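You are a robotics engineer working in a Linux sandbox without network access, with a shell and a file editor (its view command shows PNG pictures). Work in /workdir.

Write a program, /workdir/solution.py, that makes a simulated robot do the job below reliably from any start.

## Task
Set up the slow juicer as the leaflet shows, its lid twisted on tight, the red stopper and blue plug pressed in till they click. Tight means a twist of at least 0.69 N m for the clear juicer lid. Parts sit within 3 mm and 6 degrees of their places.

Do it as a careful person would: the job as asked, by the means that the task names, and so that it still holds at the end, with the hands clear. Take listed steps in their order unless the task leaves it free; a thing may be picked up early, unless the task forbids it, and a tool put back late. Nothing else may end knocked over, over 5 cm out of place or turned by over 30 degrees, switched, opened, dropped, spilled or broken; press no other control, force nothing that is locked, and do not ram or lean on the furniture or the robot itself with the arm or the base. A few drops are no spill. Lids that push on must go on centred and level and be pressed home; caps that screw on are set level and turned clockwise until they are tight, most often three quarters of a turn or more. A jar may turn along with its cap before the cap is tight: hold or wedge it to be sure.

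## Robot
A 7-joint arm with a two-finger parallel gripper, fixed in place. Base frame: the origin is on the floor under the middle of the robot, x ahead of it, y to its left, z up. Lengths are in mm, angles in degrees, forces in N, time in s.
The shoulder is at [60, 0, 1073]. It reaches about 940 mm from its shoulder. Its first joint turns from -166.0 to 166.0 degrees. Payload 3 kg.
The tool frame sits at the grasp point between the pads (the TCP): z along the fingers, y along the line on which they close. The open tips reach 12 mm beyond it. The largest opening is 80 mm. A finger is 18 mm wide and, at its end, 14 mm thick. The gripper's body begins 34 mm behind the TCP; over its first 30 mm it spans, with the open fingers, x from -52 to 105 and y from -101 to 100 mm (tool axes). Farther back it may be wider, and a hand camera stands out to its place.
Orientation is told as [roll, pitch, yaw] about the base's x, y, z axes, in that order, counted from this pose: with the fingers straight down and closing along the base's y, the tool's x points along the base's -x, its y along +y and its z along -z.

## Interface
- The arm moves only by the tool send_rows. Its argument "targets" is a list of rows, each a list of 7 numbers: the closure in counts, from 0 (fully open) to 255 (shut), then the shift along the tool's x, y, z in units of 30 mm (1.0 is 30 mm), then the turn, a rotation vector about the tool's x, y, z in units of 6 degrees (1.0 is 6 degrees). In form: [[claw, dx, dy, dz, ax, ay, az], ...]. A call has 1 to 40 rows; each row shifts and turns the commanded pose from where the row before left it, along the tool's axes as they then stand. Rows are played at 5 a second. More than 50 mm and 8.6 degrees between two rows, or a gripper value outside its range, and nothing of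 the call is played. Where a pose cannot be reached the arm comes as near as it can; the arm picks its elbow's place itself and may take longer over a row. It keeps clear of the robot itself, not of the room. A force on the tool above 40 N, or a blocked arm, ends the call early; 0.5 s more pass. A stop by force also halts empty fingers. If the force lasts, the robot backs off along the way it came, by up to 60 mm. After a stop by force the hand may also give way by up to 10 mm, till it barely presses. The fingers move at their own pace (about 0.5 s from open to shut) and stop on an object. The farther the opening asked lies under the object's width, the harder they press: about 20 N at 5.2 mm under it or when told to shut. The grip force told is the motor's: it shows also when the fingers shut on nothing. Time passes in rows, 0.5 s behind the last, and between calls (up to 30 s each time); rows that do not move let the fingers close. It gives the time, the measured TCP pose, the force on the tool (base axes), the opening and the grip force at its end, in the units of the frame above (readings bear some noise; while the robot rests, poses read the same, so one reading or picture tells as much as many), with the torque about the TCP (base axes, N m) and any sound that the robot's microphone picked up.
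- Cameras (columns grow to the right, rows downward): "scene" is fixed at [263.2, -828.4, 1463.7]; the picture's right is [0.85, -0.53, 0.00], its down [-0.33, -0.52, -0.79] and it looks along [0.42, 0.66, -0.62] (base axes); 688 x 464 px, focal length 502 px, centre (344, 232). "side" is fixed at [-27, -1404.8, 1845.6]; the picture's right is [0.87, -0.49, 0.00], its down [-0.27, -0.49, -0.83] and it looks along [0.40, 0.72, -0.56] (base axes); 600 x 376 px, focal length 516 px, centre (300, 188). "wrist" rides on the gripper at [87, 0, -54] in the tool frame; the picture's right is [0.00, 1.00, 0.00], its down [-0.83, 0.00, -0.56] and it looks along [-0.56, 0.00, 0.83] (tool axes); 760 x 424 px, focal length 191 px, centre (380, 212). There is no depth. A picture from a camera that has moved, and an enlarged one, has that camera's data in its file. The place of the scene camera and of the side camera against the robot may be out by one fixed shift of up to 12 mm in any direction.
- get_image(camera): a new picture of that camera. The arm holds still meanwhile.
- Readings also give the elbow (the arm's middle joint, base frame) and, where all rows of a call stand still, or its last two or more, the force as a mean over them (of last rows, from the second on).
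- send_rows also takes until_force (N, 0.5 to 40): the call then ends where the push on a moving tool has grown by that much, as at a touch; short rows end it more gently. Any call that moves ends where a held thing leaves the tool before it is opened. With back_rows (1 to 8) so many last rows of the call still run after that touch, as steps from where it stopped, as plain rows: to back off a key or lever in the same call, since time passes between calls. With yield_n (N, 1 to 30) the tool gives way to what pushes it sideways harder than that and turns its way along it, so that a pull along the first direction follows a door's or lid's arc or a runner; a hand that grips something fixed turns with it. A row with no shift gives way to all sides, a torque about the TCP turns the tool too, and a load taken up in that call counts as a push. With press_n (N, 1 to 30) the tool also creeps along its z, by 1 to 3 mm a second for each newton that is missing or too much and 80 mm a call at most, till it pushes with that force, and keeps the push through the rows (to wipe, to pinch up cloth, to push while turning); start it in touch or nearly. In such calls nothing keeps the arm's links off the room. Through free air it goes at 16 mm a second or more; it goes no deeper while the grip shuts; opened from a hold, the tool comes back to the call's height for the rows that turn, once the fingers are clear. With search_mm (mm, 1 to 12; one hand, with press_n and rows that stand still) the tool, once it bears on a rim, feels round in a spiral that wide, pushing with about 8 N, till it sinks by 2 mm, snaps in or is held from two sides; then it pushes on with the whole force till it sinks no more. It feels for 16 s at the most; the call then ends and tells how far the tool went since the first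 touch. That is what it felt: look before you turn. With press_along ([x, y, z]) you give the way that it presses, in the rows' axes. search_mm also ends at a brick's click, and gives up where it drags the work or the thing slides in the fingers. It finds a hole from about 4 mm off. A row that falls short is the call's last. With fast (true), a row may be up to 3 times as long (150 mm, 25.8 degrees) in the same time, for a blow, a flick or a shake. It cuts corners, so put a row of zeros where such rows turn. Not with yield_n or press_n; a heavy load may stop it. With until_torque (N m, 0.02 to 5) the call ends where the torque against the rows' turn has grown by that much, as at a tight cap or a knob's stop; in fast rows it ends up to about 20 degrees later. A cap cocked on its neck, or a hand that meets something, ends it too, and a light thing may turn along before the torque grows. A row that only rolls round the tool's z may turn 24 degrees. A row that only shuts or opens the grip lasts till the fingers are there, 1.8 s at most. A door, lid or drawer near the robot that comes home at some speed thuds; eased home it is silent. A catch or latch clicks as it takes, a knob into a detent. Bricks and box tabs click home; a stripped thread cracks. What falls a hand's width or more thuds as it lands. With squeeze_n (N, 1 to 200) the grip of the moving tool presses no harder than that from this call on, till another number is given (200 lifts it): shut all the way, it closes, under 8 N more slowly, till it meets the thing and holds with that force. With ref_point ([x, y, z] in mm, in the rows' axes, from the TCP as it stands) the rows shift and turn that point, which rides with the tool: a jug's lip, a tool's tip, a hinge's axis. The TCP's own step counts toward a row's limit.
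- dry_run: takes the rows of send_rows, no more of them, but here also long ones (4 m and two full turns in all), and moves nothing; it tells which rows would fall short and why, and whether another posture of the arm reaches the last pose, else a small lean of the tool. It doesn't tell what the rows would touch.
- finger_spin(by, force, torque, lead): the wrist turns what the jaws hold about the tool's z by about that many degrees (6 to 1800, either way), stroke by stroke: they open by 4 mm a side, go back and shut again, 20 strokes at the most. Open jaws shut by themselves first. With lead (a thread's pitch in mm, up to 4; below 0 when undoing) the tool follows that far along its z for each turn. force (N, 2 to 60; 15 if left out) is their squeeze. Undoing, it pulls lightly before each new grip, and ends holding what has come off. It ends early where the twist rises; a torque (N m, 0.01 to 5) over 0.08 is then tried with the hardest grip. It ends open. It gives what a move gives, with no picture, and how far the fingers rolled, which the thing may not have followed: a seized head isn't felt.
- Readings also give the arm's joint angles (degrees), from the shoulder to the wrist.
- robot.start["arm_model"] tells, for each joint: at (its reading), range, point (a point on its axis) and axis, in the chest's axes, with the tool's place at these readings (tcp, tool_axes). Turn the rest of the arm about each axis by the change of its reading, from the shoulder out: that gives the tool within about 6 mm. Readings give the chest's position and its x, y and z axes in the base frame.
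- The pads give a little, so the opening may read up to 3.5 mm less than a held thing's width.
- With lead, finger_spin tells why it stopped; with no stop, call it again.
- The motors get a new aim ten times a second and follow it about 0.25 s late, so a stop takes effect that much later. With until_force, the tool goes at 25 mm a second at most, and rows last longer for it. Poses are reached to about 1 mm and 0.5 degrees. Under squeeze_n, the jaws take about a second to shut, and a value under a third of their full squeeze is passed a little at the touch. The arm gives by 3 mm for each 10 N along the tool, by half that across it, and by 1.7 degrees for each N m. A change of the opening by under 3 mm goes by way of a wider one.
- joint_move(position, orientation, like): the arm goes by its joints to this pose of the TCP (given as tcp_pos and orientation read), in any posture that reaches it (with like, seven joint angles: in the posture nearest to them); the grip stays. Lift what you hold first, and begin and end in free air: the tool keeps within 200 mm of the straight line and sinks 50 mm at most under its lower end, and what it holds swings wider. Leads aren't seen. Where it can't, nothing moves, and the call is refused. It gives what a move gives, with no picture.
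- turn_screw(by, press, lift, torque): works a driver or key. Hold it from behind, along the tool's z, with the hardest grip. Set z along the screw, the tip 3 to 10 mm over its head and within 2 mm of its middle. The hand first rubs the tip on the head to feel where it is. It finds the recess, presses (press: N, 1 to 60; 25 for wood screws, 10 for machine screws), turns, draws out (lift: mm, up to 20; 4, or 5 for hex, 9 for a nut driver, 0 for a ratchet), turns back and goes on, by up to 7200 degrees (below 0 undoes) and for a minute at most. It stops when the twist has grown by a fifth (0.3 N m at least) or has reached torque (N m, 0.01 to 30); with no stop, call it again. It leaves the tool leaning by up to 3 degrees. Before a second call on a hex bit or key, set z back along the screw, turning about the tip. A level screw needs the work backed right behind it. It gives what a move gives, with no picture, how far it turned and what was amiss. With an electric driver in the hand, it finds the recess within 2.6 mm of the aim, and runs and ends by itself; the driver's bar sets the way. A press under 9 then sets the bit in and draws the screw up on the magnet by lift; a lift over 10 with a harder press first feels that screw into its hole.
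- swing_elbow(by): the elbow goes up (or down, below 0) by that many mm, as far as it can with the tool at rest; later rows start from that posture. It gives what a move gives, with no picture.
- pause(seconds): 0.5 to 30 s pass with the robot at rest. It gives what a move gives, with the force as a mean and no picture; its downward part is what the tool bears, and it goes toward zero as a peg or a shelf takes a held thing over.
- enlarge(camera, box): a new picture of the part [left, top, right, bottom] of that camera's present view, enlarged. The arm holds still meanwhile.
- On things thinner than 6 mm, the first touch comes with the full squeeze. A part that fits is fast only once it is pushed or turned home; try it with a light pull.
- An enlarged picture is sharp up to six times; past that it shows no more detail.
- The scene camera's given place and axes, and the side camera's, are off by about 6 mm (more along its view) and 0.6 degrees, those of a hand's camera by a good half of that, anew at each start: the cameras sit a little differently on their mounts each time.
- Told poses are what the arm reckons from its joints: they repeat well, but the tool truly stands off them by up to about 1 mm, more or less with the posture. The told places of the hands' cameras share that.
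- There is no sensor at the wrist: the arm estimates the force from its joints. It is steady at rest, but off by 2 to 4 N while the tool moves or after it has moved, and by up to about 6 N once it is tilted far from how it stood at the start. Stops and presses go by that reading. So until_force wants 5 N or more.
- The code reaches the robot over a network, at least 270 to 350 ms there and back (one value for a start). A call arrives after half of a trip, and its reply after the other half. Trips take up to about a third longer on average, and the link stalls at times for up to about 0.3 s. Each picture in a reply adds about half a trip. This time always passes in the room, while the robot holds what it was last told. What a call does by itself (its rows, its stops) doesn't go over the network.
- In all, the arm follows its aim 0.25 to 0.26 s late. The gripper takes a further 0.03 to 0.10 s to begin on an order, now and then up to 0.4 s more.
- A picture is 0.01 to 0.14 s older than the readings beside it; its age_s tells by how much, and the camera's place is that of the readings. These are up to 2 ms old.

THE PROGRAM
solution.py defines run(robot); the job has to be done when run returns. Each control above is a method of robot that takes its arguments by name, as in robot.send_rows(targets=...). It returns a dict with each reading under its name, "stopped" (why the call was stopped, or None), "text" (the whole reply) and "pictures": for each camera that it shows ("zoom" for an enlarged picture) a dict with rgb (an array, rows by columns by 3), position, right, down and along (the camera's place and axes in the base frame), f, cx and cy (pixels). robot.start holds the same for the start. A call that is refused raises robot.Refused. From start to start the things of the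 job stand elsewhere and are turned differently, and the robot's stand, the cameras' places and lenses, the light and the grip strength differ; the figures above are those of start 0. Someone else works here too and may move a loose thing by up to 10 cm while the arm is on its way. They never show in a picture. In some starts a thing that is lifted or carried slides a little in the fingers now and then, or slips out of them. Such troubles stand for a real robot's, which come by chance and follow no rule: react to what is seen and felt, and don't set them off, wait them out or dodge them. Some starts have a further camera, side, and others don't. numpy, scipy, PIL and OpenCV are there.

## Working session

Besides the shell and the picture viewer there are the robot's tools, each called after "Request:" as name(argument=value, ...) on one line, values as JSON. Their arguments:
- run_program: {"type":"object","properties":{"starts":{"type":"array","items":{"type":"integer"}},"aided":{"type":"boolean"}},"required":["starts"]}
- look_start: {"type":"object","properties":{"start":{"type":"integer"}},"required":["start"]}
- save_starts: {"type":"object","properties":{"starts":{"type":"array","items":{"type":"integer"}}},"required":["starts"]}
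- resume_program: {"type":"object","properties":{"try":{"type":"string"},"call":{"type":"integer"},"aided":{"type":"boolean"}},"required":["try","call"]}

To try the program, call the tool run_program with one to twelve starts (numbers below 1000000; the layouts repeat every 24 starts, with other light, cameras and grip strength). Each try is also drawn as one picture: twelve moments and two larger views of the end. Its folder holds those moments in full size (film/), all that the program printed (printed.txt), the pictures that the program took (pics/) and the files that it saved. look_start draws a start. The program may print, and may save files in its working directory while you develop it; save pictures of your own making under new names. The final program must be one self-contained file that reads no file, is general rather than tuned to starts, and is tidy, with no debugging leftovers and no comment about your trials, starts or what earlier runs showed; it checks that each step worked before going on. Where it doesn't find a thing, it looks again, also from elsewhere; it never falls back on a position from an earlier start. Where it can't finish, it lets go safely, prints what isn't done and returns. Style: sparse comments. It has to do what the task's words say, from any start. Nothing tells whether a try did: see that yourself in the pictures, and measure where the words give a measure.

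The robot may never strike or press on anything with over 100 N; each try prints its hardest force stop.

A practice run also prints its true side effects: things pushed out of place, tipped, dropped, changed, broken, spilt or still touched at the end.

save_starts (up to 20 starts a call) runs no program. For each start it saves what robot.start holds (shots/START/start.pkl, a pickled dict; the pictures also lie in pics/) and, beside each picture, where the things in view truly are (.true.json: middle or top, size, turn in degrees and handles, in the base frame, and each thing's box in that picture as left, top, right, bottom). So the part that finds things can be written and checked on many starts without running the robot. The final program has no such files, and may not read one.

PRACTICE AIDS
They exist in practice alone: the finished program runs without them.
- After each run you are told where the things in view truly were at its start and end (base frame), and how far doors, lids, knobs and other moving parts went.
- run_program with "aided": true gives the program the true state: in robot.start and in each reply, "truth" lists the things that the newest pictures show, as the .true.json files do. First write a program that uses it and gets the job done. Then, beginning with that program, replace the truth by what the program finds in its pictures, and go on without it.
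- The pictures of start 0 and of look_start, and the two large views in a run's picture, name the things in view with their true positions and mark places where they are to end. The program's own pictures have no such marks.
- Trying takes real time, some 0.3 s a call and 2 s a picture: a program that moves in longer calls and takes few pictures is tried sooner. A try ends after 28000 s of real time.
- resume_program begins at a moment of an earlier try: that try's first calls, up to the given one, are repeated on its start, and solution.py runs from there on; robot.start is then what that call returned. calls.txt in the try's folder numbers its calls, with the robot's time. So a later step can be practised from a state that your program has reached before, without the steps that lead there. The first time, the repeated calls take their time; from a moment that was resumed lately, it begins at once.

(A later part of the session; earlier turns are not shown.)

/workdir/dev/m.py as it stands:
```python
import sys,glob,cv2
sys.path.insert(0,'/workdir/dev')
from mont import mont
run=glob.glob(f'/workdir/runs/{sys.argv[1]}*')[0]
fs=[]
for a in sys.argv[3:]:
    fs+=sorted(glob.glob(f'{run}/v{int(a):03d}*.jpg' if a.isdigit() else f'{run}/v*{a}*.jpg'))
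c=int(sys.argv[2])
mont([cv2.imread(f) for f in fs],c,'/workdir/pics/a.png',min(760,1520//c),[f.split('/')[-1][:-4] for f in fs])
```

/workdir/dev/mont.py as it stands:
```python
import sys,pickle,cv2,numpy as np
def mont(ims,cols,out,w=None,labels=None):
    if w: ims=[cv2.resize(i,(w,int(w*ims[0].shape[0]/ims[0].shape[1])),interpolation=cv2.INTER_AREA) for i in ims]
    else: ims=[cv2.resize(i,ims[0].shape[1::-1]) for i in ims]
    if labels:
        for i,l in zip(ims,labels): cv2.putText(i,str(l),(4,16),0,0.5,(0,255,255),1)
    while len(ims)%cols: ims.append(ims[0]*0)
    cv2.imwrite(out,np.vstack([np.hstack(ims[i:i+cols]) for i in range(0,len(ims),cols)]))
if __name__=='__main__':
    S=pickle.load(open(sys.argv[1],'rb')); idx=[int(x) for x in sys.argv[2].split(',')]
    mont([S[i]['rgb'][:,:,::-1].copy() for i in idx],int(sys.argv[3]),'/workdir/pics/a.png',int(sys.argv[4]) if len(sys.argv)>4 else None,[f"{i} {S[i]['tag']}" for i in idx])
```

View /workdir/pics/a.png

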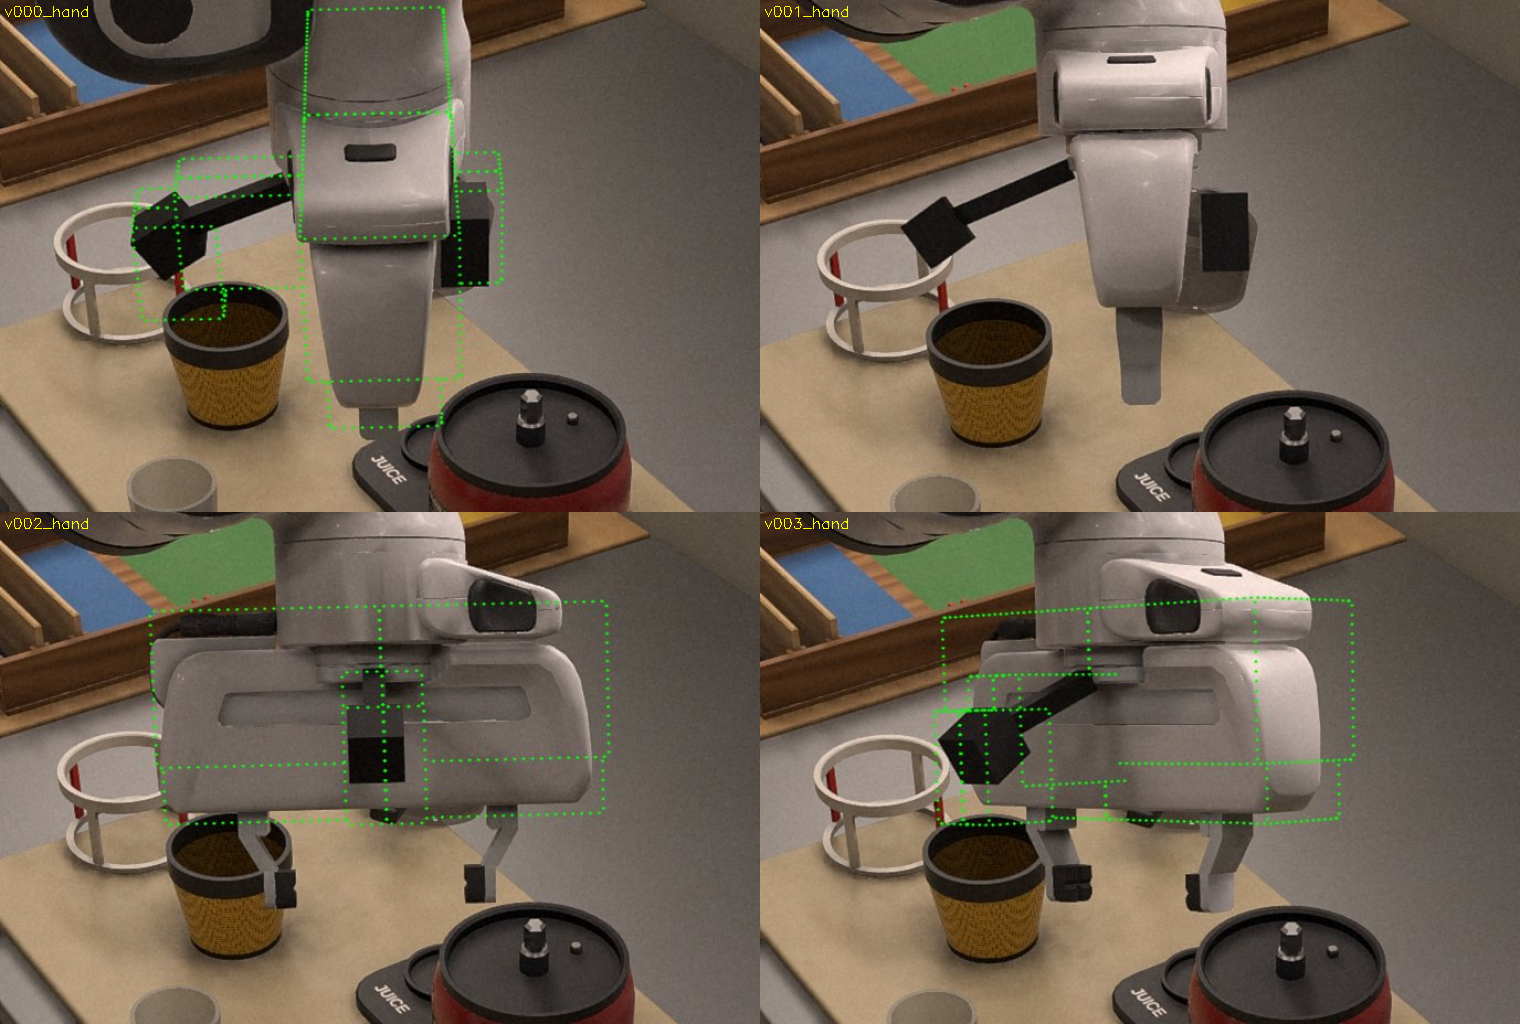

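```bash
cd /workdir && python3 dev/s.py 033_start35 -v 585 830 | grep -v "travel\|confirm\|grasp err" | cut -c1-130; python3 dev/m.py 033_start35 3 37 44 45 46 49 50
```

```text
view v035_stopper # 52
view v036_stopper # 53
in hand 0.63 0.63 [1.] tool [0.4 0.4 0.5] d=[-0.4 -0.1 -0.6] tilt=1.5 yaw=0.0
host 0.19 [0.1] d=[-0.1 0.3 0. ] tilt=0.0 yaw=-0.1
view v037_stopper_hover # 54
set in d=[0.8 0.8 6.7] tilt=0.0 yaw=0.1
seated stopper 0.0 [0.9] d=[ 1.2 -1.2 -1.1] tilt=0.5 yaw=-0.0
view v038_stopper_seated # 55
seated again stopper [0. 0.] d=[ 1.9 -1.2 -1.5] tilt=2.7 yaw=0.0
view v039_stopper_again # 56
locate stopper [None, 0.32, 0.0, 0.47] d=[-119.4 154.8 -12. ] tilt=0.1 yaw=89.8
MOVE stopper True 2.89 10.0 36 t 635.0
view v040_stopper # 60
TROUBLE the stopper has shifted t 643.4
locate stopper [0.23, 0.51, 0.0] d=[-118.9 158.9 -16.3] tilt=4.5 yaw=-0.2
view v041_review # 61
MOVE stopper True 3.14 10.0 36 t 655.1
view v042_stopper # 63
view v043_stopper # 64
in hand 0.51 0.45 [1.] tool [-0.1 -0.1 -0.9] d=[-0.2 -0.1 0.9] tilt=0.5 yaw=-0.0
host 0.03 [0.] d=[-0.1 0.3 0. ] tilt=0.0 yaw=-0.1
view v044_stopper_hover # 65
set in d=[0.2 0.2 3.9] tilt=0.3 yaw=-0.4
seated stopper 1.1 [1.] d=[-1.2 0.3 -1.9] tilt=0.1 yaw=-0.0
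view v045_stopper_seated # 66
click 17 3.7 [-0.1 -1.1 3.5]
click 24 3.4 [-1.8 0.4 4.5]
click 30 3.4 [-1.9 0.8 6. ]
seated drum 1.41 [1.] d=[-0.6 -0.6 -0.6] tilt=0.1 yaw=-1.0
view v046_drum_seated # 67
MOVE stopper True 1.49 0.0 36 t 719.5
view v047_stopper # 69
view v048_stopper # 70
in hand 0.53 0.53 [1.] tool [-0.4 -0.3 0.8] d=[-0.4 0.3 -0.8] tilt=0.3 yaw=0.0
host 0.15 [0.] d=[-0. 0.3 0. ] tilt=0.0 yaw=-0.1
view v049_stopper_hover # 71
set in d=[ 0.9 -0.3 3.8] tilt=0.3 yaw=-0.3
seated stopper 1.05 [1.] d=[ 1.6 0.2 -0.6] tilt=0.2 yaw=-0.0
view v050_stopper_seated # 72
click 17 5.1 [-0.1 -0.5 4.2]
click 24 4.4 [-0.7 -1.1 5.2]
click 30 3.8 [0. 1. 7.3]
seated drum 1.22 [1.] d=[-0.7 -0.8 -0.2] tilt=0.4 yaw=-1.8
view v051_drum_seated # 73
locate stopper [0.49] d=[-84.7 2.9 114.1] tilt=0.1 yaw=-1.0
view v052_review # 74
MOVE stopper True 1.49 0.0 36 t 777.9
view v053_stopper # 76
view v054_stopper # 77
in hand 0.51 0.52 [1.] tool [-0.7 -0.2 0.7] d=[-0.7 0.2 -0.7] tilt=0.1 yaw=0.0
host 0.14 [0.] d=[-0. 0.2 0. ] tilt=0.0 yaw=-0.1
view v055_stopper_hover # 78
set in d=[0. 0.3 3.4] tilt=0.1 yaw=-0.1
seated stopper 1.06 [1.] d=[ 0.8 0.3 -1.2] tilt=0.2 yaw=-0.0
view v056_stopper_seated # 79
click 17 7.2 [0. 0.2 3.6]
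click 24 4.4 [-0.1 -0.3 5.2]
click 30 3.6 [-0.3 -0.3 7.1]
seated drum 1.28 [1.] d=[-1.4 -0.2 -1.1] tilt=0.1 yaw=0.4
view v057_drum_seated # 80
```

View /workdir/pics/a.png

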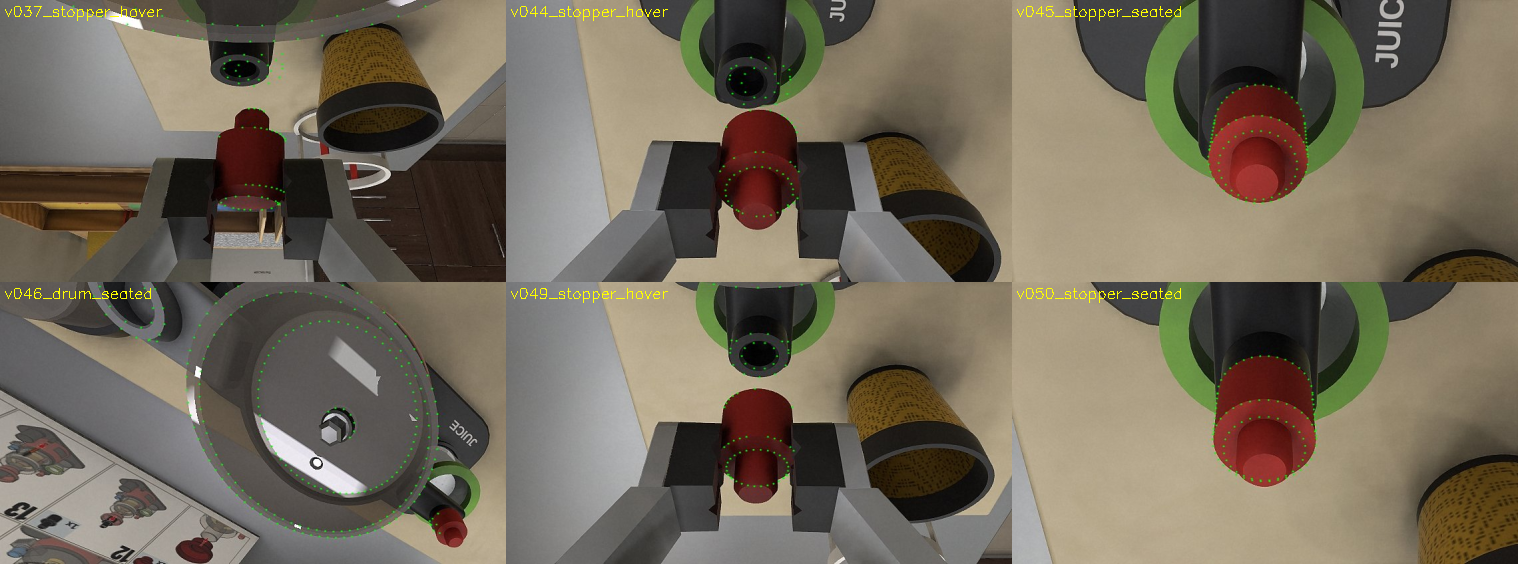

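```bash
cd /workdir; wc -l dev/*.py | tail -60
```

```text
    85 dev/a_geom.py
  1837 dev/all.py
   221 dev/b_shape.py
     7 dev/c.py
    70 dev/c_models.py
    18 dev/calib0.py
   131 dev/d_view.py
    16 dev/e1.py
    21 dev/e2.py
    28 dev/e3.py
   310 dev/e_fit.py
     9 dev/ed.py
   145 dev/f_arm.py
   323 dev/g_plan.py
   552 dev/h_job.py
    53 dev/lib0.py
     9 dev/m.py
    11 dev/mont.py
    10 dev/rl.py
    34 dev/s.py
    12 dev/t10.py
    15 dev/t11.py
    18 dev/t12.py
    16 dev/t13.py
    27 dev/t14.py
    18 dev/t15.py
     6 dev/t16.py
    10 dev/t17.py
    11 dev/t18.py
    23 dev/t19.py
    10 dev/t2.py
    21 dev/t20.py
    17 dev/t21.py
    22 dev/t22.py
    13 dev/t23.py
    17 dev/t24.py
     6 dev/t25.py
    19 dev/t26.py
    14 dev/t27.py
    14 dev/t28.py
    11 dev/t29.py
    33 dev/t3.py
    16 dev/t30.py
    16 dev/t31.py
    15 dev/t32.py
    16 dev/t33.py
    11 dev/t34.py
    31 dev/t4.py
    49 dev/t5.py
    38 dev/t6.py
    11 dev/t7.py
     5 dev/t8.py
     8 dev/t9.py
    11 dev/x1.py
    18 dev/x2.py
     5 dev/x3.py
    37 dev/z_debug.py
  4530 total
```

```bash
cd /workdir/dev; cat h_job.py | head -520
```

```text
# ---------------------------------------------------------------- the job

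FINDING_ORDER = ["brush", "hopper", "sieve", "strainer", "auger", "seal", "plug", "stopper", "wiper", "lid", "drum",
                 "pulp beaker", "pusher", "juice beaker"]
LID_TRAVEL, LID_TORQUES = 2.3, (0.85,) * 3 + (0.72,) * 5
PROBES = ((0, 0), (2.5, 0), (-2.5, 0), (0, 2.5), (0, -2.5), (5, 0), (-5, 0))


class Trouble(Exception):
    """A step did not go as planned and may be tried again."""


class Stuck(Exception):
    """The job cannot go on."""


def facing(point, distance, yaw, lean=(0, 0), off=15):
    """A tool pose whose camera sees a point from a distance, off degrees from the way of the fingers."""
    tool = aimed((0, 0, 0), yaw, lean)
    ray = np.array([-np.sin(np.radians(off)), 0, np.cos(np.radians(off))])
    return moved(tool, point - tool[:3, :3] @ (distance * ray + MOUNT[:3, 3]))


def around(shape, pose, margin):
    cloud = apply(pose, shape.hull)
    return (cloud[:, None] + margin * np.vstack([np.eye(3), -np.eye(3)])).reshape(-1, 3)


def mismatch(shape, a, b):
    """How many mm and degrees two poses of a shape differ by; a round shape's spin does not count."""
    spin = abs(wrap(heading((inv(a) @ b)[:3, 0]), shape.period)) if shape.period else 0
    return norm(apply(a, shape.middle) - apply(b, shape.middle)), max(angle(a[:3, 2], b[:3, 2]), spin)


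class Eyes:
    """Moves the hand about the bench and keeps track of what is where."""

    def __init__(self, robot):
        self.robot, self.arm, self.bench = robot, Arm(robot), None
        self.loose, self.held, self.in_hand, self.touched = list(PARTS), None, None, False
        self.last_seen, self.clues, self.handled = {}, [], None

    def look(self, points=None):
        view = self.arm.look(points)
        view.hand = [(hand_shape(self.arm.width), self.arm.tool)]
        dbg_meta(self, view)  #D
        return view

    def look_wide(self):
        view = View(self.robot.get_image(camera="wrist")["pictures"]["wrist"], self.arm.tool, self.arm.mount)
        view.screens = view.hand = [(hand_shape(self.arm.width), self.arm.tool)]
        return view

    def travel(self, goal):
        load = self.held and (SHAPES[self.held], self.in_hand)
        arrived = self.arm.follow(plan_route(self.arm.tool, goal, Room(self.bench, self.held), self.arm.width, load))
        dbg("  travel err", dbg_pose(self.arm.tool, goal), "strain", float(strain(goal)), "elbow", np.array(self.arm.reply["elbow"]) - posture(self.arm.tool)[5], self.arm.reply["joint angles"])  #D
        if not arrived or norm(self.arm.tool[:3, 3] - goal[:3, 3]) > 8:
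            raise Trouble("the arm did not get where it was sent")

    def approach(self, goal, slack=2.5):
        """Goes slowly to a pose among the parts."""
        if self.arm.feel(goal, 5, 9, slack) > slack + 1:
            raise Trouble("the hand met something on its way")

    def overlook(self, x, y=-100, height=330, yaw=0, points=None):
        """A picture of the bench from above a place in the base's frame."""
        base = self.bench.base
        self.travel(within_reach(aimed(apply(base, (np.clip(x, -430, 430), y, height)), heading(base[:3, 1]) + yaw), 22))
        self.arm.straighten()
        return self.look(points)

    def spot_base(self):
        """A first pose of the base, from the start's pictures or else from a look round."""
        pictures = self.robot.start["pictures"]
        sets = [View(pictures["wrist"])], [View(p) for camera, p in pictures.items() if camera != "wrist"]
        for views in sets:
            yield find_base(views), sets[0] + sets[1]
        for way in (0, 45, -45):
            self.arm.go(aimed(apply(turn(EZ, way), (450, 0, 100)) + SHOULDER, way))
            views = [self.look_wide()]
            yield find_base(views), views

    def learn_bench(self):
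        """Finds the base and calibrates the hand camera on it."""
        needed = 0.52
        for fit, wide in self.spot_base():
            dbg("base guess", fit and fit.score)  #D
            if fit is None or fit.score < 0.25:
                continue
            base = fit.pose
            self.bench = Bench(base, find_leaflet(base, wide).pose)
            outward, views = heading(base[:3, 3] - SHOULDER), []
            for yaw, distance, off in ((-95, 300, 12), (0, 260, 35), (95, 300, 12), (180, 300, 4)):
                self.travel(within_reach(facing(apply(base, 60 * EZ), distance, outward + yaw, off=off), 22))
                views.append(self.look(around(BASE, base, 10)))
            for _ in range(2):
                base, mount = calibrate(base, views)
                dbg("base", base[:3, 3], heading(base[:3, 0]), "mount", mount[:3, 3], Fit(BASE, base, views, 1.5).scores)  #D
                if Fit(BASE, base, views, 1.5).score > needed:
                    self.bench.base, self.arm.mount = base, mount
                    return views
            needed -= 0.05
        raise Stuck("the motor base was not found")

    def survey(self):
        views = []
        for x in (-400, -200, 0, 200, 400):
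            views.append(self.overlook(x))
            if x == 200:
                fit = find_leaflet(self.bench.base, [self.look_wide()])
                if fit.score > 0.3:
                    self.bench.leaflet = fit.pose
                dbg("leaflet", fit.score, dbg_pose(fit.pose, self.bench.base))  #D
        return views

    def locate(self, name, views, centre=None, half=150, needed=0.55, closer=False):
        """Searches the pictures for a loose part, near a centre or everywhere, and notes its place.

        With closer, a weak find is followed up with enlarged pictures from two sides.
        """
        shape, bench, usual = SHAPES[name], self.bench, PARTS[name].usual
        if centre is None:
            spots = apply(bench.base, [(x, y, 0) for x in range(-500, 501, 100) for y in range(-220, 200, 100)])
        else:
            spots = centre + grid(half - 50, 100)
        known = bench.parts.get(name, bench.base @ BRUSH_STAND if name == "brush" else None)
        kept = None if known is None else Fit(shape, known, bench.screen(views, name), 3, RESTING)
        fits = [kept]
        if kept is None or kept.score < 0.55 * usual:
            fits.append(bench.search(name, views, spots, 50))
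            if name == self.handled:
                fits.append(self.fit_near(name, seat_of(bench, name), views))
            if max((f.score for f in fits if f), default=0) < 0.8 * usual:
                fits.append(bench.search(name, views, spots, 50, thorough=True))
        best = max((f for f in fits if f), default=None,
                   key=lambda f: f.score * (1.25 if f is kept else 1 if f.pose[2, 2] > 0.7 else 0.8))
        dbg("locate", name, [f and round(f.score, 2) for f in fits], best and dbg_pose(best.pose, bench.base))  #D
        if best and best.score > needed * usual:
            bench.parts[name] = best.pose
            return True
        if best and best.score > 0.3 * usual and closer:
            spot = apply(best.pose, shape.middle)
            x, y, _ = bench.local(spot)
            views = [self.overlook(x + dx, np.clip(y, -180, 0), 280, points=around(shape, best.pose, 60))
                     for dx in (-70, 70)]
            return self.locate(name, views, spot, 50, needed)
        return False

    def find_all(self, views):
        for name in FINDING_ORDER:
            if name not in self.bench.parts:
                self.locate(name, views)
        for v in views[-5:]: dbg_view("survey", v, self.bench.things())  #D

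    def lose(self, name, spot, clues=()):
        self.bench.parts.pop(name, None)
        self.last_seen[name], self.clues = spot, list(clues)

    def find(self, name):
        """Looks for a part whose place is not known: near where it was, then everywhere, then from elsewhere."""
        spot, views = self.last_seen.pop(name, None), self.clues
        self.clues = []
        if spot is not None:
            x = self.bench.local(spot)[0]
            views += [self.overlook(x - 90), self.overlook(x + 90)]
            if self.locate(name, views, spot, needed=0.75, closer=True):
                return
        views += self.survey()
        if self.locate(name, views, needed=0.7, closer=True):
            return
        views += [self.overlook(x, -60, 300, 80 * np.sign(x)) for x in (400, 150, -150, -400)]
        if not self.locate(name, views, closer=True):
            raise Stuck(f"the {name} was not found")

    def review(self, name):
        """Looks over a part's surroundings and notes what has been moved since it was last seen."""
        bench = self.bench
        x = bench.local(bench.parts[name][:3, 3])[0]
        views, doubtful = [self.overlook(x)], []
        for other in self.loose:
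            if other != "brush" and other in bench.parts and abs(bench.local(bench.parts[other][:3, 3])[0] - x) < 280:
                fit = Fit(SHAPES[other], bench.parts[other], bench.screen(views, other), 3, RESTING)
                dbg("    check", other, fit.score / PARTS[other].usual, fit.seen[0])  #D
                if fit.seen[0] > 0.6 and fit.score < 0.55 * PARTS[other].usual:
                    doubtful.append(other)
        if doubtful:
            views.append(self.overlook(x - 150 * np.sign(x)))
            for other in doubtful:
                self.locate(other, views, bench.parts[other][:3, 3], needed=0.7)
            dbg_view("review", views[0], bench.things())  #D

    def confirm(self, name, views, reach):
        """Refines a loose part's pose, if the newest picture bears it out."""
        shape, pose = SHAPES[name], self.bench.parts[name]
        standing = name == "brush" and pose[2, 2] > 0.95
        offsets = grid(10, 2)
        scores = rough_scores(shape, pose, offsets, self.bench.screen(views, name)[-1:], 1.5)
        fits = [self.bench.settle(shape, Fit(shape, start, views, reach, RESTING if standing else None), views)
                for start in (pose, moved(pose, offsets[scores.argmax()]))]
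        fit = fits[fits[1].score > 1.15 * fits[0].score]
        dbg("  confirm", name, fit.scores / PARTS[name].usual, fit.seen, dbg_pose(fit.pose, pose)); dbg_view(name, views[-1], [(shape, fit.pose)])  #D
        if fit.seen[-1] > 0.25 and fit.scores[-1] < 0.62 * PARTS[name].usual:
            self.lose(name, pose[:3, 3], views[-1:])
            raise Trouble(f"the {name} is not where it was")
        self.bench.parts[name] = fit.pose
        if max(mismatch(shape, fit.pose, pose)) > 8:
            raise Trouble(f"the {name} has shifted")

    def see_in_hand(self, view):
        """Notes how the held part lies in the fingers, which it may have slid in."""
        shape, tool = SHAPES[self.held], self.arm.tool
        pose, views = tool @ self.in_hand, self.bench.screen([view], self.held)
        lever = tool[:3, 3] - apply(pose, shape.middle)
        kept = Fit(shape, pose, views, 3, springs([2, 0.5, 2], [2, 4, 2], tool[:3, :3], lever))
        offsets, options = grid(18, 2)[:, [0, 2, 1]] @ tool[:3, :3].T, []
        for tilt in range(-36, 37, 4):
            option = tool @ turn(EY, tilt) @ self.in_hand
            scores = rough_scores(shape, option, offsets, views, 1.5)
            options.append((scores.max(), moved(option, offsets[scores.argmax()])))
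        fits = [Fit(shape, option, views, 3, springs([5, 0.7, 5], [3, 8, 3], tool[:3, :3], lever))
                for _, option in sorted(options, key=lambda o: -o[0])[:3]]
        slid = max(fits, key=lambda f: f.score)
        best = slid if slid.score > 1.15 * kept.score + 0.03 else kept
        dbg("  in hand", kept.score, slid.score, best.seen, "tool", inv(tool)[:3, :3] @ (best.pose - pose)[:3, 3], dbg_pose(best.pose, pose), "SLID" * (best is slid))  #D
        self.in_hand = inv(tool) @ best.pose

    def see_brush_tip(self, view):
        """Notes how the brush has slid along itself or, once a touch has told that, swung in the fingers."""
        tool = self.arm.tool
        front = 3.6 * unit(apply(inv(tool @ self.in_hand), view.eye) * [1, 1, 0])
        heights = np.arange(-7.75, 8, 0.5)

        def worth(in_hand):
            rows, columns, _ = view.cells(apply(tool @ in_hand, front + heights[:, None] * EZ))
            return view.colour("orange")[rows, columns] @ np.sign(heights) / len(heights)
        steps = sorted(np.arange(-25, 25, 0.25), key=abs)
        best = max((turn(EY, s) @ self.in_hand if self.touched else self.in_hand @ shift(z=s) for s in steps), key=worth)
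        dbg("  tip", self.touched, worth(best), dbg_pose(best, self.in_hand))  #D
        if worth(best) > 0.3:
            self.in_hand = best

    def brush_beside_socket(self):
        """True if the brush's handle shows in front of its socket."""
        seat = seat_of(self.bench, "brush")
        view = self.look(around(SHAPES["brush"], seat, 10))
        rows, columns, _ = view.cells(apply(seat, np.arange(6, 18)[:, None] * EZ))
        dbg("  beside", view.colour("orange")[rows, columns].mean())  #D
        return view.colour("orange")[rows, columns].mean() > 0.5

    def see_host(self, name, view):
        """The small shift of a part's host against its noted pose, as seen from close by."""
        host, bench = PARTS[name].host, self.bench
        shape, pose = (BASE, bench.base) if host == "base" else (SHAPES[host], bench.parts[host])
        bench.screen([view], host, name, also=[(SHAPES[name], self.arm.tool @ self.in_hand)])
        fit = Fit(shape, pose, [view], 2, springs([0.6, 0.6, 0.1], [0.1, 0.1, 0.3]))
        dbg("  host", fit.score, fit.seen, dbg_pose(fit.pose, pose)); dbg_view(name + " hover", view, [(shape, fit.pose), (SHAPES[name], self.arm.tool @ self.in_hand)])  #D
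        return fit.pose @ inv(pose)

    def fit_near(self, name, seat, views):
        """The best fit of a part that may also be perched over its seat."""
        shape, options = SHAPES[name], []
        fit = Fit(shape, seat, views, 3, springs(0.7, 5, lever=-shape.middle) if name == "brush" else springs(5, 5))
        offsets = np.vstack([grid(8, 4) + z * EZ for z in range(0, PARTS[name].entry + 6, 3)])
        for lean in [np.eye(4)] + [turn(axis, tilt) for axis in ring(1, 8) for tilt in (8, 18)]:
            scores = rough_scores(shape, seat @ lean, offsets, views, 2.0)
            options.append((scores.max(), moved(seat @ lean, offsets[scores.argmax()])))
        other = max((Fit(shape, pose, views, 4) for _, pose in sorted(options, key=lambda o: -o[0])[:4]),
                    key=lambda f: f.score)
        return other if other.score > (1.6 if name == "brush" else 1.15) * fit.score else fit

    def see_seated(self, name, seat, most_mm=3.2, most_degrees=5.5):
        """True if a part sits in its seat, looking also from elsewhere if in doubt; its pose is noted as seen."""
        shape, bench, usual = SHAPES[name], self.bench, PARTS[name].usual
        views = bench.screen([self.look(around(shape, seat, 14))], name)
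        fit = Fit(shape, seat, views, 3, springs(5, 5))
        mm, degrees = mismatch(shape, fit.pose, seat)
        dbg("  seated", name, fit.score / usual, fit.seen, dbg_pose(fit.pose, seat)); dbg_view(name + " seated", views[0], [(shape, fit.pose)])  #D
        if mm > 0.7 * most_mm or degrees > 0.65 * most_degrees or fit.score < 0.75 * usual or name == "brush":
            views.append(self.overlook(1.6 * bench.local(seat[:3, 3])[0], points=around(shape, seat, 25)))
            fit = self.fit_near(name, seat, bench.screen(views, name))
            mm, degrees = mismatch(shape, fit.pose, seat)
            dbg("  seated again", name, fit.scores / usual, dbg_pose(fit.pose, seat)); dbg_view(name + " again", views[1], [(shape, fit.pose)])  #D
        if fit.seen.max() > 0.25 and fit.score < 0.45 * usual:
            self.lose(name, seat[:3, 3], views)
            return False
        if mm > most_mm or degrees > most_degrees:
            bench.parts[name] = fit.pose
            return False
        spin = heading((inv(seat) @ fit.pose)[:3, 0]) if shape.period else 0
        bench.parts[name] = moved(seat, (fit.pose - seat)[:3, 3] * [1, 1, 0]) @ turn(EZ, spin)
        return True


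class Job(Eyes):
    """Takes the parts one by one and seats them."""
    lid_tight = False

    def check_grip(self, width):
        if self.arm.width < max(width - 6, 1.2):
            name, self.held = self.held, None
            self.lose(name, self.arm.tool[:3, 3])
            raise Trouble(f"the {name} is not in the fingers")

    def take(self, move):
        name, arm, bench, hold = move.name, self.arm, self.bench, move.hold
        shape, back = SHAPES[name], hold.pose @ shift(z=-45)
        near = bench.parts[name] @ back
        arm.set_claw(move.opening)
        self.travel(within_reach(moved(near, max(BOARD + 150 - near[2, 3], 40) * EZ)))
        views = [self.look(around(shape, bench.parts[name], 40))]
        self.confirm(name, views, 4)
        bench.failed[name] = [*bench.failed.get(name, ()), bench.parts[name] @ hold.pose]
        self.approach(bench.parts[name] @ back, 6)
        views.append(self.look(around(shape, bench.parts[name], 10)))
        self.confirm(name, views, 3)
        grasp = bench.parts[name] @ hold.pose
        arm.go(grasp @ shift(z=-35))
        self.approach(grasp)
        dbg("  grasp err", dbg_pose(arm.tool, grasp))  #D
        self.in_hand = inv(arm.tool) @ bench.parts[name]
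        self.in_hand = shift(y=-(self.in_hand @ hold.pose)[1, 3]) @ self.in_hand
        arm.grip(0)
        if abs(arm.width - hold.width + 1) > 4 or arm.width < 1.2:
            arm.grip(move.opening)
            raise Trouble(f"the fingers did not close well on the {name}")
        self.held, self.handled, self.touched = name, name if move.final else None, False
        arm.heard = ""
        bench.failed[name].pop()
        arm.go(moved(arm.tool, 35 * EZ), 12)
        self.check_grip(hold.width)

    def hover(self, move):
        """Brings the held part over its goal, which is chosen anew if the part has slid."""
        name, arm, bench, shape = move.name, self.arm, self.bench, SHAPES[move.name]
        for _ in range(4):
            above = moved(move.goal, (PARTS[name].entry * move.final + 15) * EZ)
            try:
                self.travel(above @ inv(self.in_hand))
            finally:
                self.check_grip(move.hold.width)
            view = self.look(np.vstack([around(shape, above, 14), around(shape, move.goal, 15)]))
            (self.see_brush_tip if name == "brush" else self.see_in_hand)(view)
            pose = arm.tool @ self.in_hand
            if norm((pose - above)[:2, 3]) < 5 and mismatch(shape, pose, above)[1] < 4:
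                return move, self.see_host(name, view) @ move.goal if move.final else move.goal
            hold = Hold(inv(self.in_hand), move.hold.width)
            again = plan_drop(bench, name, hold, None if move.final else [move.goal])
            move = again if again.name else self.way_to_park(hold)
        raise Trouble(f"the {name} does not stay put in the fingers")

    def way_to_park(self, hold):
        spots = open_spots(self.bench, self.held)
        move = plan_drop(self.bench, self.held, hold, spots)
        if not move.name:
            move = plan_drop(self.bench, self.held, hold, laid_down(self.held, spots))
        if not move.name:
            carried = (self.arm.tool @ self.in_hand)[:3, :3]
            low = (SHAPES[self.held].hull @ carried.T)[:, 2].min()
            move = Move(0, self.held, hold, 80, frame(carried, spots[0][:3, 3] - low * EZ))
        return move

    def insert(self, name, goal, probes):
        """Lowers the held part into its seat, trying to the sides if it bears on something higher up."""
        arm, entry, slack = self.arm, PARTS[name].entry, 12 if name == "brush" else 4.5
        across = turn(EZ, heading(arm.tool[:3, 1]) - 90)[:3, :2]
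        for probe in probes:
            end = moved(goal @ inv(self.in_hand), across @ probe)
            over = moved(end, (entry + 5) * EZ)
            arm.go(moved(arm.tool, max(over[2, 3] - arm.tool[2, 3], 0) * EZ), 10)
            arm.go(over, 10)
            left = arm.feel(moved(end, -slack * EZ), 2, 7, 2 * slack) - slack
            dbg("  down", probe, dbg_pose(arm.tool @ self.in_hand, goal))  #D
            if name == "auger" and slack < left < 20:
                left = self.wiggle_down(end)
            if name == "brush" and (left > slack or self.brush_beside_socket()):
                self.in_hand, self.touched = self.in_hand @ shift(z=(entry if left > slack else -2) - left), True
            elif left < slack or arm.width < 1.2:
                return True
        return False

    def wiggle_down(self, end):
        """Turns the auger to and fro under a light push until its bore takes the shaft; gives the mm still to go."""
        arm = self.arm
        for degrees in (36, -72):
            axis = (arm.tool @ self.in_hand)[:3, 3]
            turns = [twisted(arm.tool, np.r_[0, 0, 0, np.radians(a) * EZ], axis) for a in np.linspace(0, degrees, 19)[1:]]
            arm.follow(turns, press_n=7, press_along=[float(v) for v in -arm.tool[2, :3]], until_torque=0.25)
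            dbg("  wiggle", degrees, arm.tool[2, 3] - end[2, 3])  #D
            if arm.tool[2, 3] < end[2, 3] + 12:
                return arm.feel(moved(arm.tool, (end[2, 3] - 4 - arm.tool[2, 3]) * EZ), 2, 7, 6) - 4
        return arm.tool[2, 3] - end[2, 3]

    def set_in(self, name, goal):
        """Brings a tight part to the mouth of its seat, as a push through the grip would cock it or tip the drum."""
        end = moved(goal @ inv(self.in_hand), PARTS[name].proud * EZ)
        self.arm.go(moved(end, 10 * EZ), 5, until_force=12)
        self.arm.go(end, 1.5, until_force=10)
        dbg("  set in", dbg_pose(self.arm.tool @ self.in_hand, goal))  #D
        return self.arm.tool[2, 3] < end[2, 3] + 5

    def press_seal(self, seat):
        """Presses the seal flat with both fingertips if it hangs on the shaft."""
        arm, seal = self.arm, self.bench.parts.get("seal")
        if seal is None or norm((seal - seat)[:2, 3]) > 7:
            return False
        end = aimed(apply(seat, 24 * EZ), heading(seat[:3, 3] - SHOULDER))
        arm.set_claw(21)
        self.travel(moved(end, 45 * EZ))
        arm.feel(moved(end, -5 * EZ), 2, 9, 6.5)
        dbg("  press seal", arm.tool[2, 3] - end[2, 3])  #D
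        arm.go(moved(end, 45 * EZ), 10)
        return self.see_seated("seal", seat)

    def press_home(self, name):
        """Presses a stopper in with one fingertip while the other keeps the drum from tipping."""
        arm, bench, seat = self.arm, self.bench, seat_of(self.bench, name)
        top, pairs, home = apply(seat, SHAPES[name].height * EZ), [], False
        for way in (-70, 70):
            rim = apply(bench.parts["drum"] @ turn(EZ, heading(PARTS[name].seat[:3, 3]) + way), (53, 0, 58))
            pairs += [(aimed((top + rim) / 2 + 12 * EZ, heading(rim - top) + flip), norm(rim - top) - 14)
                      for flip in (-90, 90)]
        room = Room(bench, name)
        end, opening = min(pairs, key=lambda p: strain(p[0]) - room.gaps(p[0][None], p[1])[0, 3:].min() / 20)
        arm.set_claw(opening)
        self.travel(moved(end, 25 * EZ))
        for force in (17, 24, 30):
            if "snap" not in arm.heard:
                arm.go(moved(end, 9 * EZ), 8)
                arm.go(moved(end, -force * EZ), 1, until_force=force)
                home = arm.tool[2, 3] < end[2, 3] + 0.3
                dbg("  click", force, arm.heard, arm.tool[2, 3] - end[2, 3], arm.force)  #D
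                arm.go(moved(end, 9 * EZ), 3)
        arm.go(moved(end, 40 * EZ), 15)
        bench.parts[name] = seat
        if not self.see_seated("drum", seat_of(bench, "drum")):
            self.loose.insert(0, "drum")
        return "snap" in arm.heard or home and self.see_seated(name, seat)

    def release(self, width):
        arm, name = self.arm, self.held
        self.bench.parts[name], self.held = arm.tool @ self.in_hand, None
        arm.grip(width + 8)
        arm.go(arm.tool @ shift(z=-45), 12)

    def put(self, move):
        """Carries out the second half of a move; True if the part now sits in its seat."""
        name, arm = move.name, self.arm
        for attempt in range(5):
            move, goal = self.hover(move)
            if not move.final:
                arm.feel(moved(goal @ inv(self.in_hand), -4 * EZ), 2, 6, 9)
                break
            done = self.set_in(name, goal) if PARTS[name].proud else self.insert(name, goal, PROBES[:1 + 2 * attempt])
            self.check_grip(move.hold.width)
            if done:
                break
            arm.go(moved(arm.tool, (goal[2, 3] + PARTS[name].entry + 15 - (arm.tool @ self.in_hand)[2, 3]) * EZ), 5)
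            if attempt == 3:
                move = self.way_to_park(Hold(inv(self.in_hand), move.hold.width))
        self.check_grip(move.hold.width)
        self.release(move.hold.width)
        return move.final and self.finish(name, move.goal)

    def finish(self, name, seat):
        """Checks a part that has been let go at its seat and makes it fast; True if all is well."""
        if PARTS[name].clicks:
            standing = "snap" in self.arm.heard or self.see_seated(name, moved(seat, PARTS[name].proud * EZ), 6, 12)
            return standing and self.press_home(name)
        if name == "seal":
            return self.see_seated(name, seat, 2, 3.5) or self.press_seal(seat)
        return self.see_seated(name, seat, 5 if name == "brush" else 3.2) and (name != "lid" or self.tighten_lid())

    def tighten_lid(self):
        """Turns the lid clockwise by its chute until the wrist feels the twist asked for; True if it then sits well."""
        arm, lid = self.arm, self.bench.parts["lid"]
        grasp = aimed(apply(lid, 78 * EZ), heading(lid[:3, 3] - SHOULDER) + 165)
        arm.set_claw(66)
        self.travel(grasp @ shift(z=-45))
        self.approach(grasp)
        for stroke, torque in enumerate(LID_TORQUES):
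            step = 10 if stroke else 5
            arm.go(grasp @ turn(EZ, 11 * stroke % 30))
            arm.grip(0, squeeze_n=40)
            arm.nudge(-1.5 * EZ)
            before = arm.tool  #D
            arm.play([(0, 0, 0.02 * step, 0, 0, step)] * (140 // step), until_torque=torque)
            self.lid_tight = "torque" in str(arm.reply["stopped"])
            dbg("  twist", stroke, self.lid_tight, wrap(heading(before[:3, 0]) - heading(arm.tool[:3, 0]) - 150) + 150, arm.heard)  #D
            if self.lid_tight:
                # The hand turns back a little at a stop, so the stroke ends with the pads sliding clockwise.
                arm.play([(0, 0, 0, 0, 0, 10)] * 6)
            arm.grip(66, squeeze_n=200)
            if self.lid_tight:
                break
        arm.go(arm.tool @ shift(z=-45), 12)
        return self.see_seated("lid", moved(lid, -LID_TRAVEL * EZ))

    def recover(self):
        """Frees the hand after a step has failed."""
        arm = self.arm
        with contextlib.suppress(Trouble, self.robot.Refused):
            if self.held:
                self.put(self.way_to_park(Hold(inv(self.in_hand), arm.width + 1)))
        if self.held:
            arm.feel(moved(arm.tool, (TABLE - arm.tool[2, 3]) * EZ), 5, 7, 1)
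            self.release(arm.width)
        elif arm.tool[2, 3] < BOARD + 280:
            arm.go(arm.tool @ shift(z=-35), 10, until_force=15)

    def work_on(self, name):
        """Makes one move toward seating a part; True once it is seated."""
        if name not in self.bench.parts:
            self.find(name)
            seat = seat_of(self.bench, name)
            if mismatch(SHAPES[name], self.bench.parts[name], seat)[0] < 8:
                return self.finish(name, seat)
        self.review(name)
        move = plan_next(self.bench, name, self.loose)
        dbg("MOVE", move.name, move.final, move.cost, move.name and angle(move.hold.pose[:3, 2], -EZ), move.opening, "t", _N[0])  #D
```

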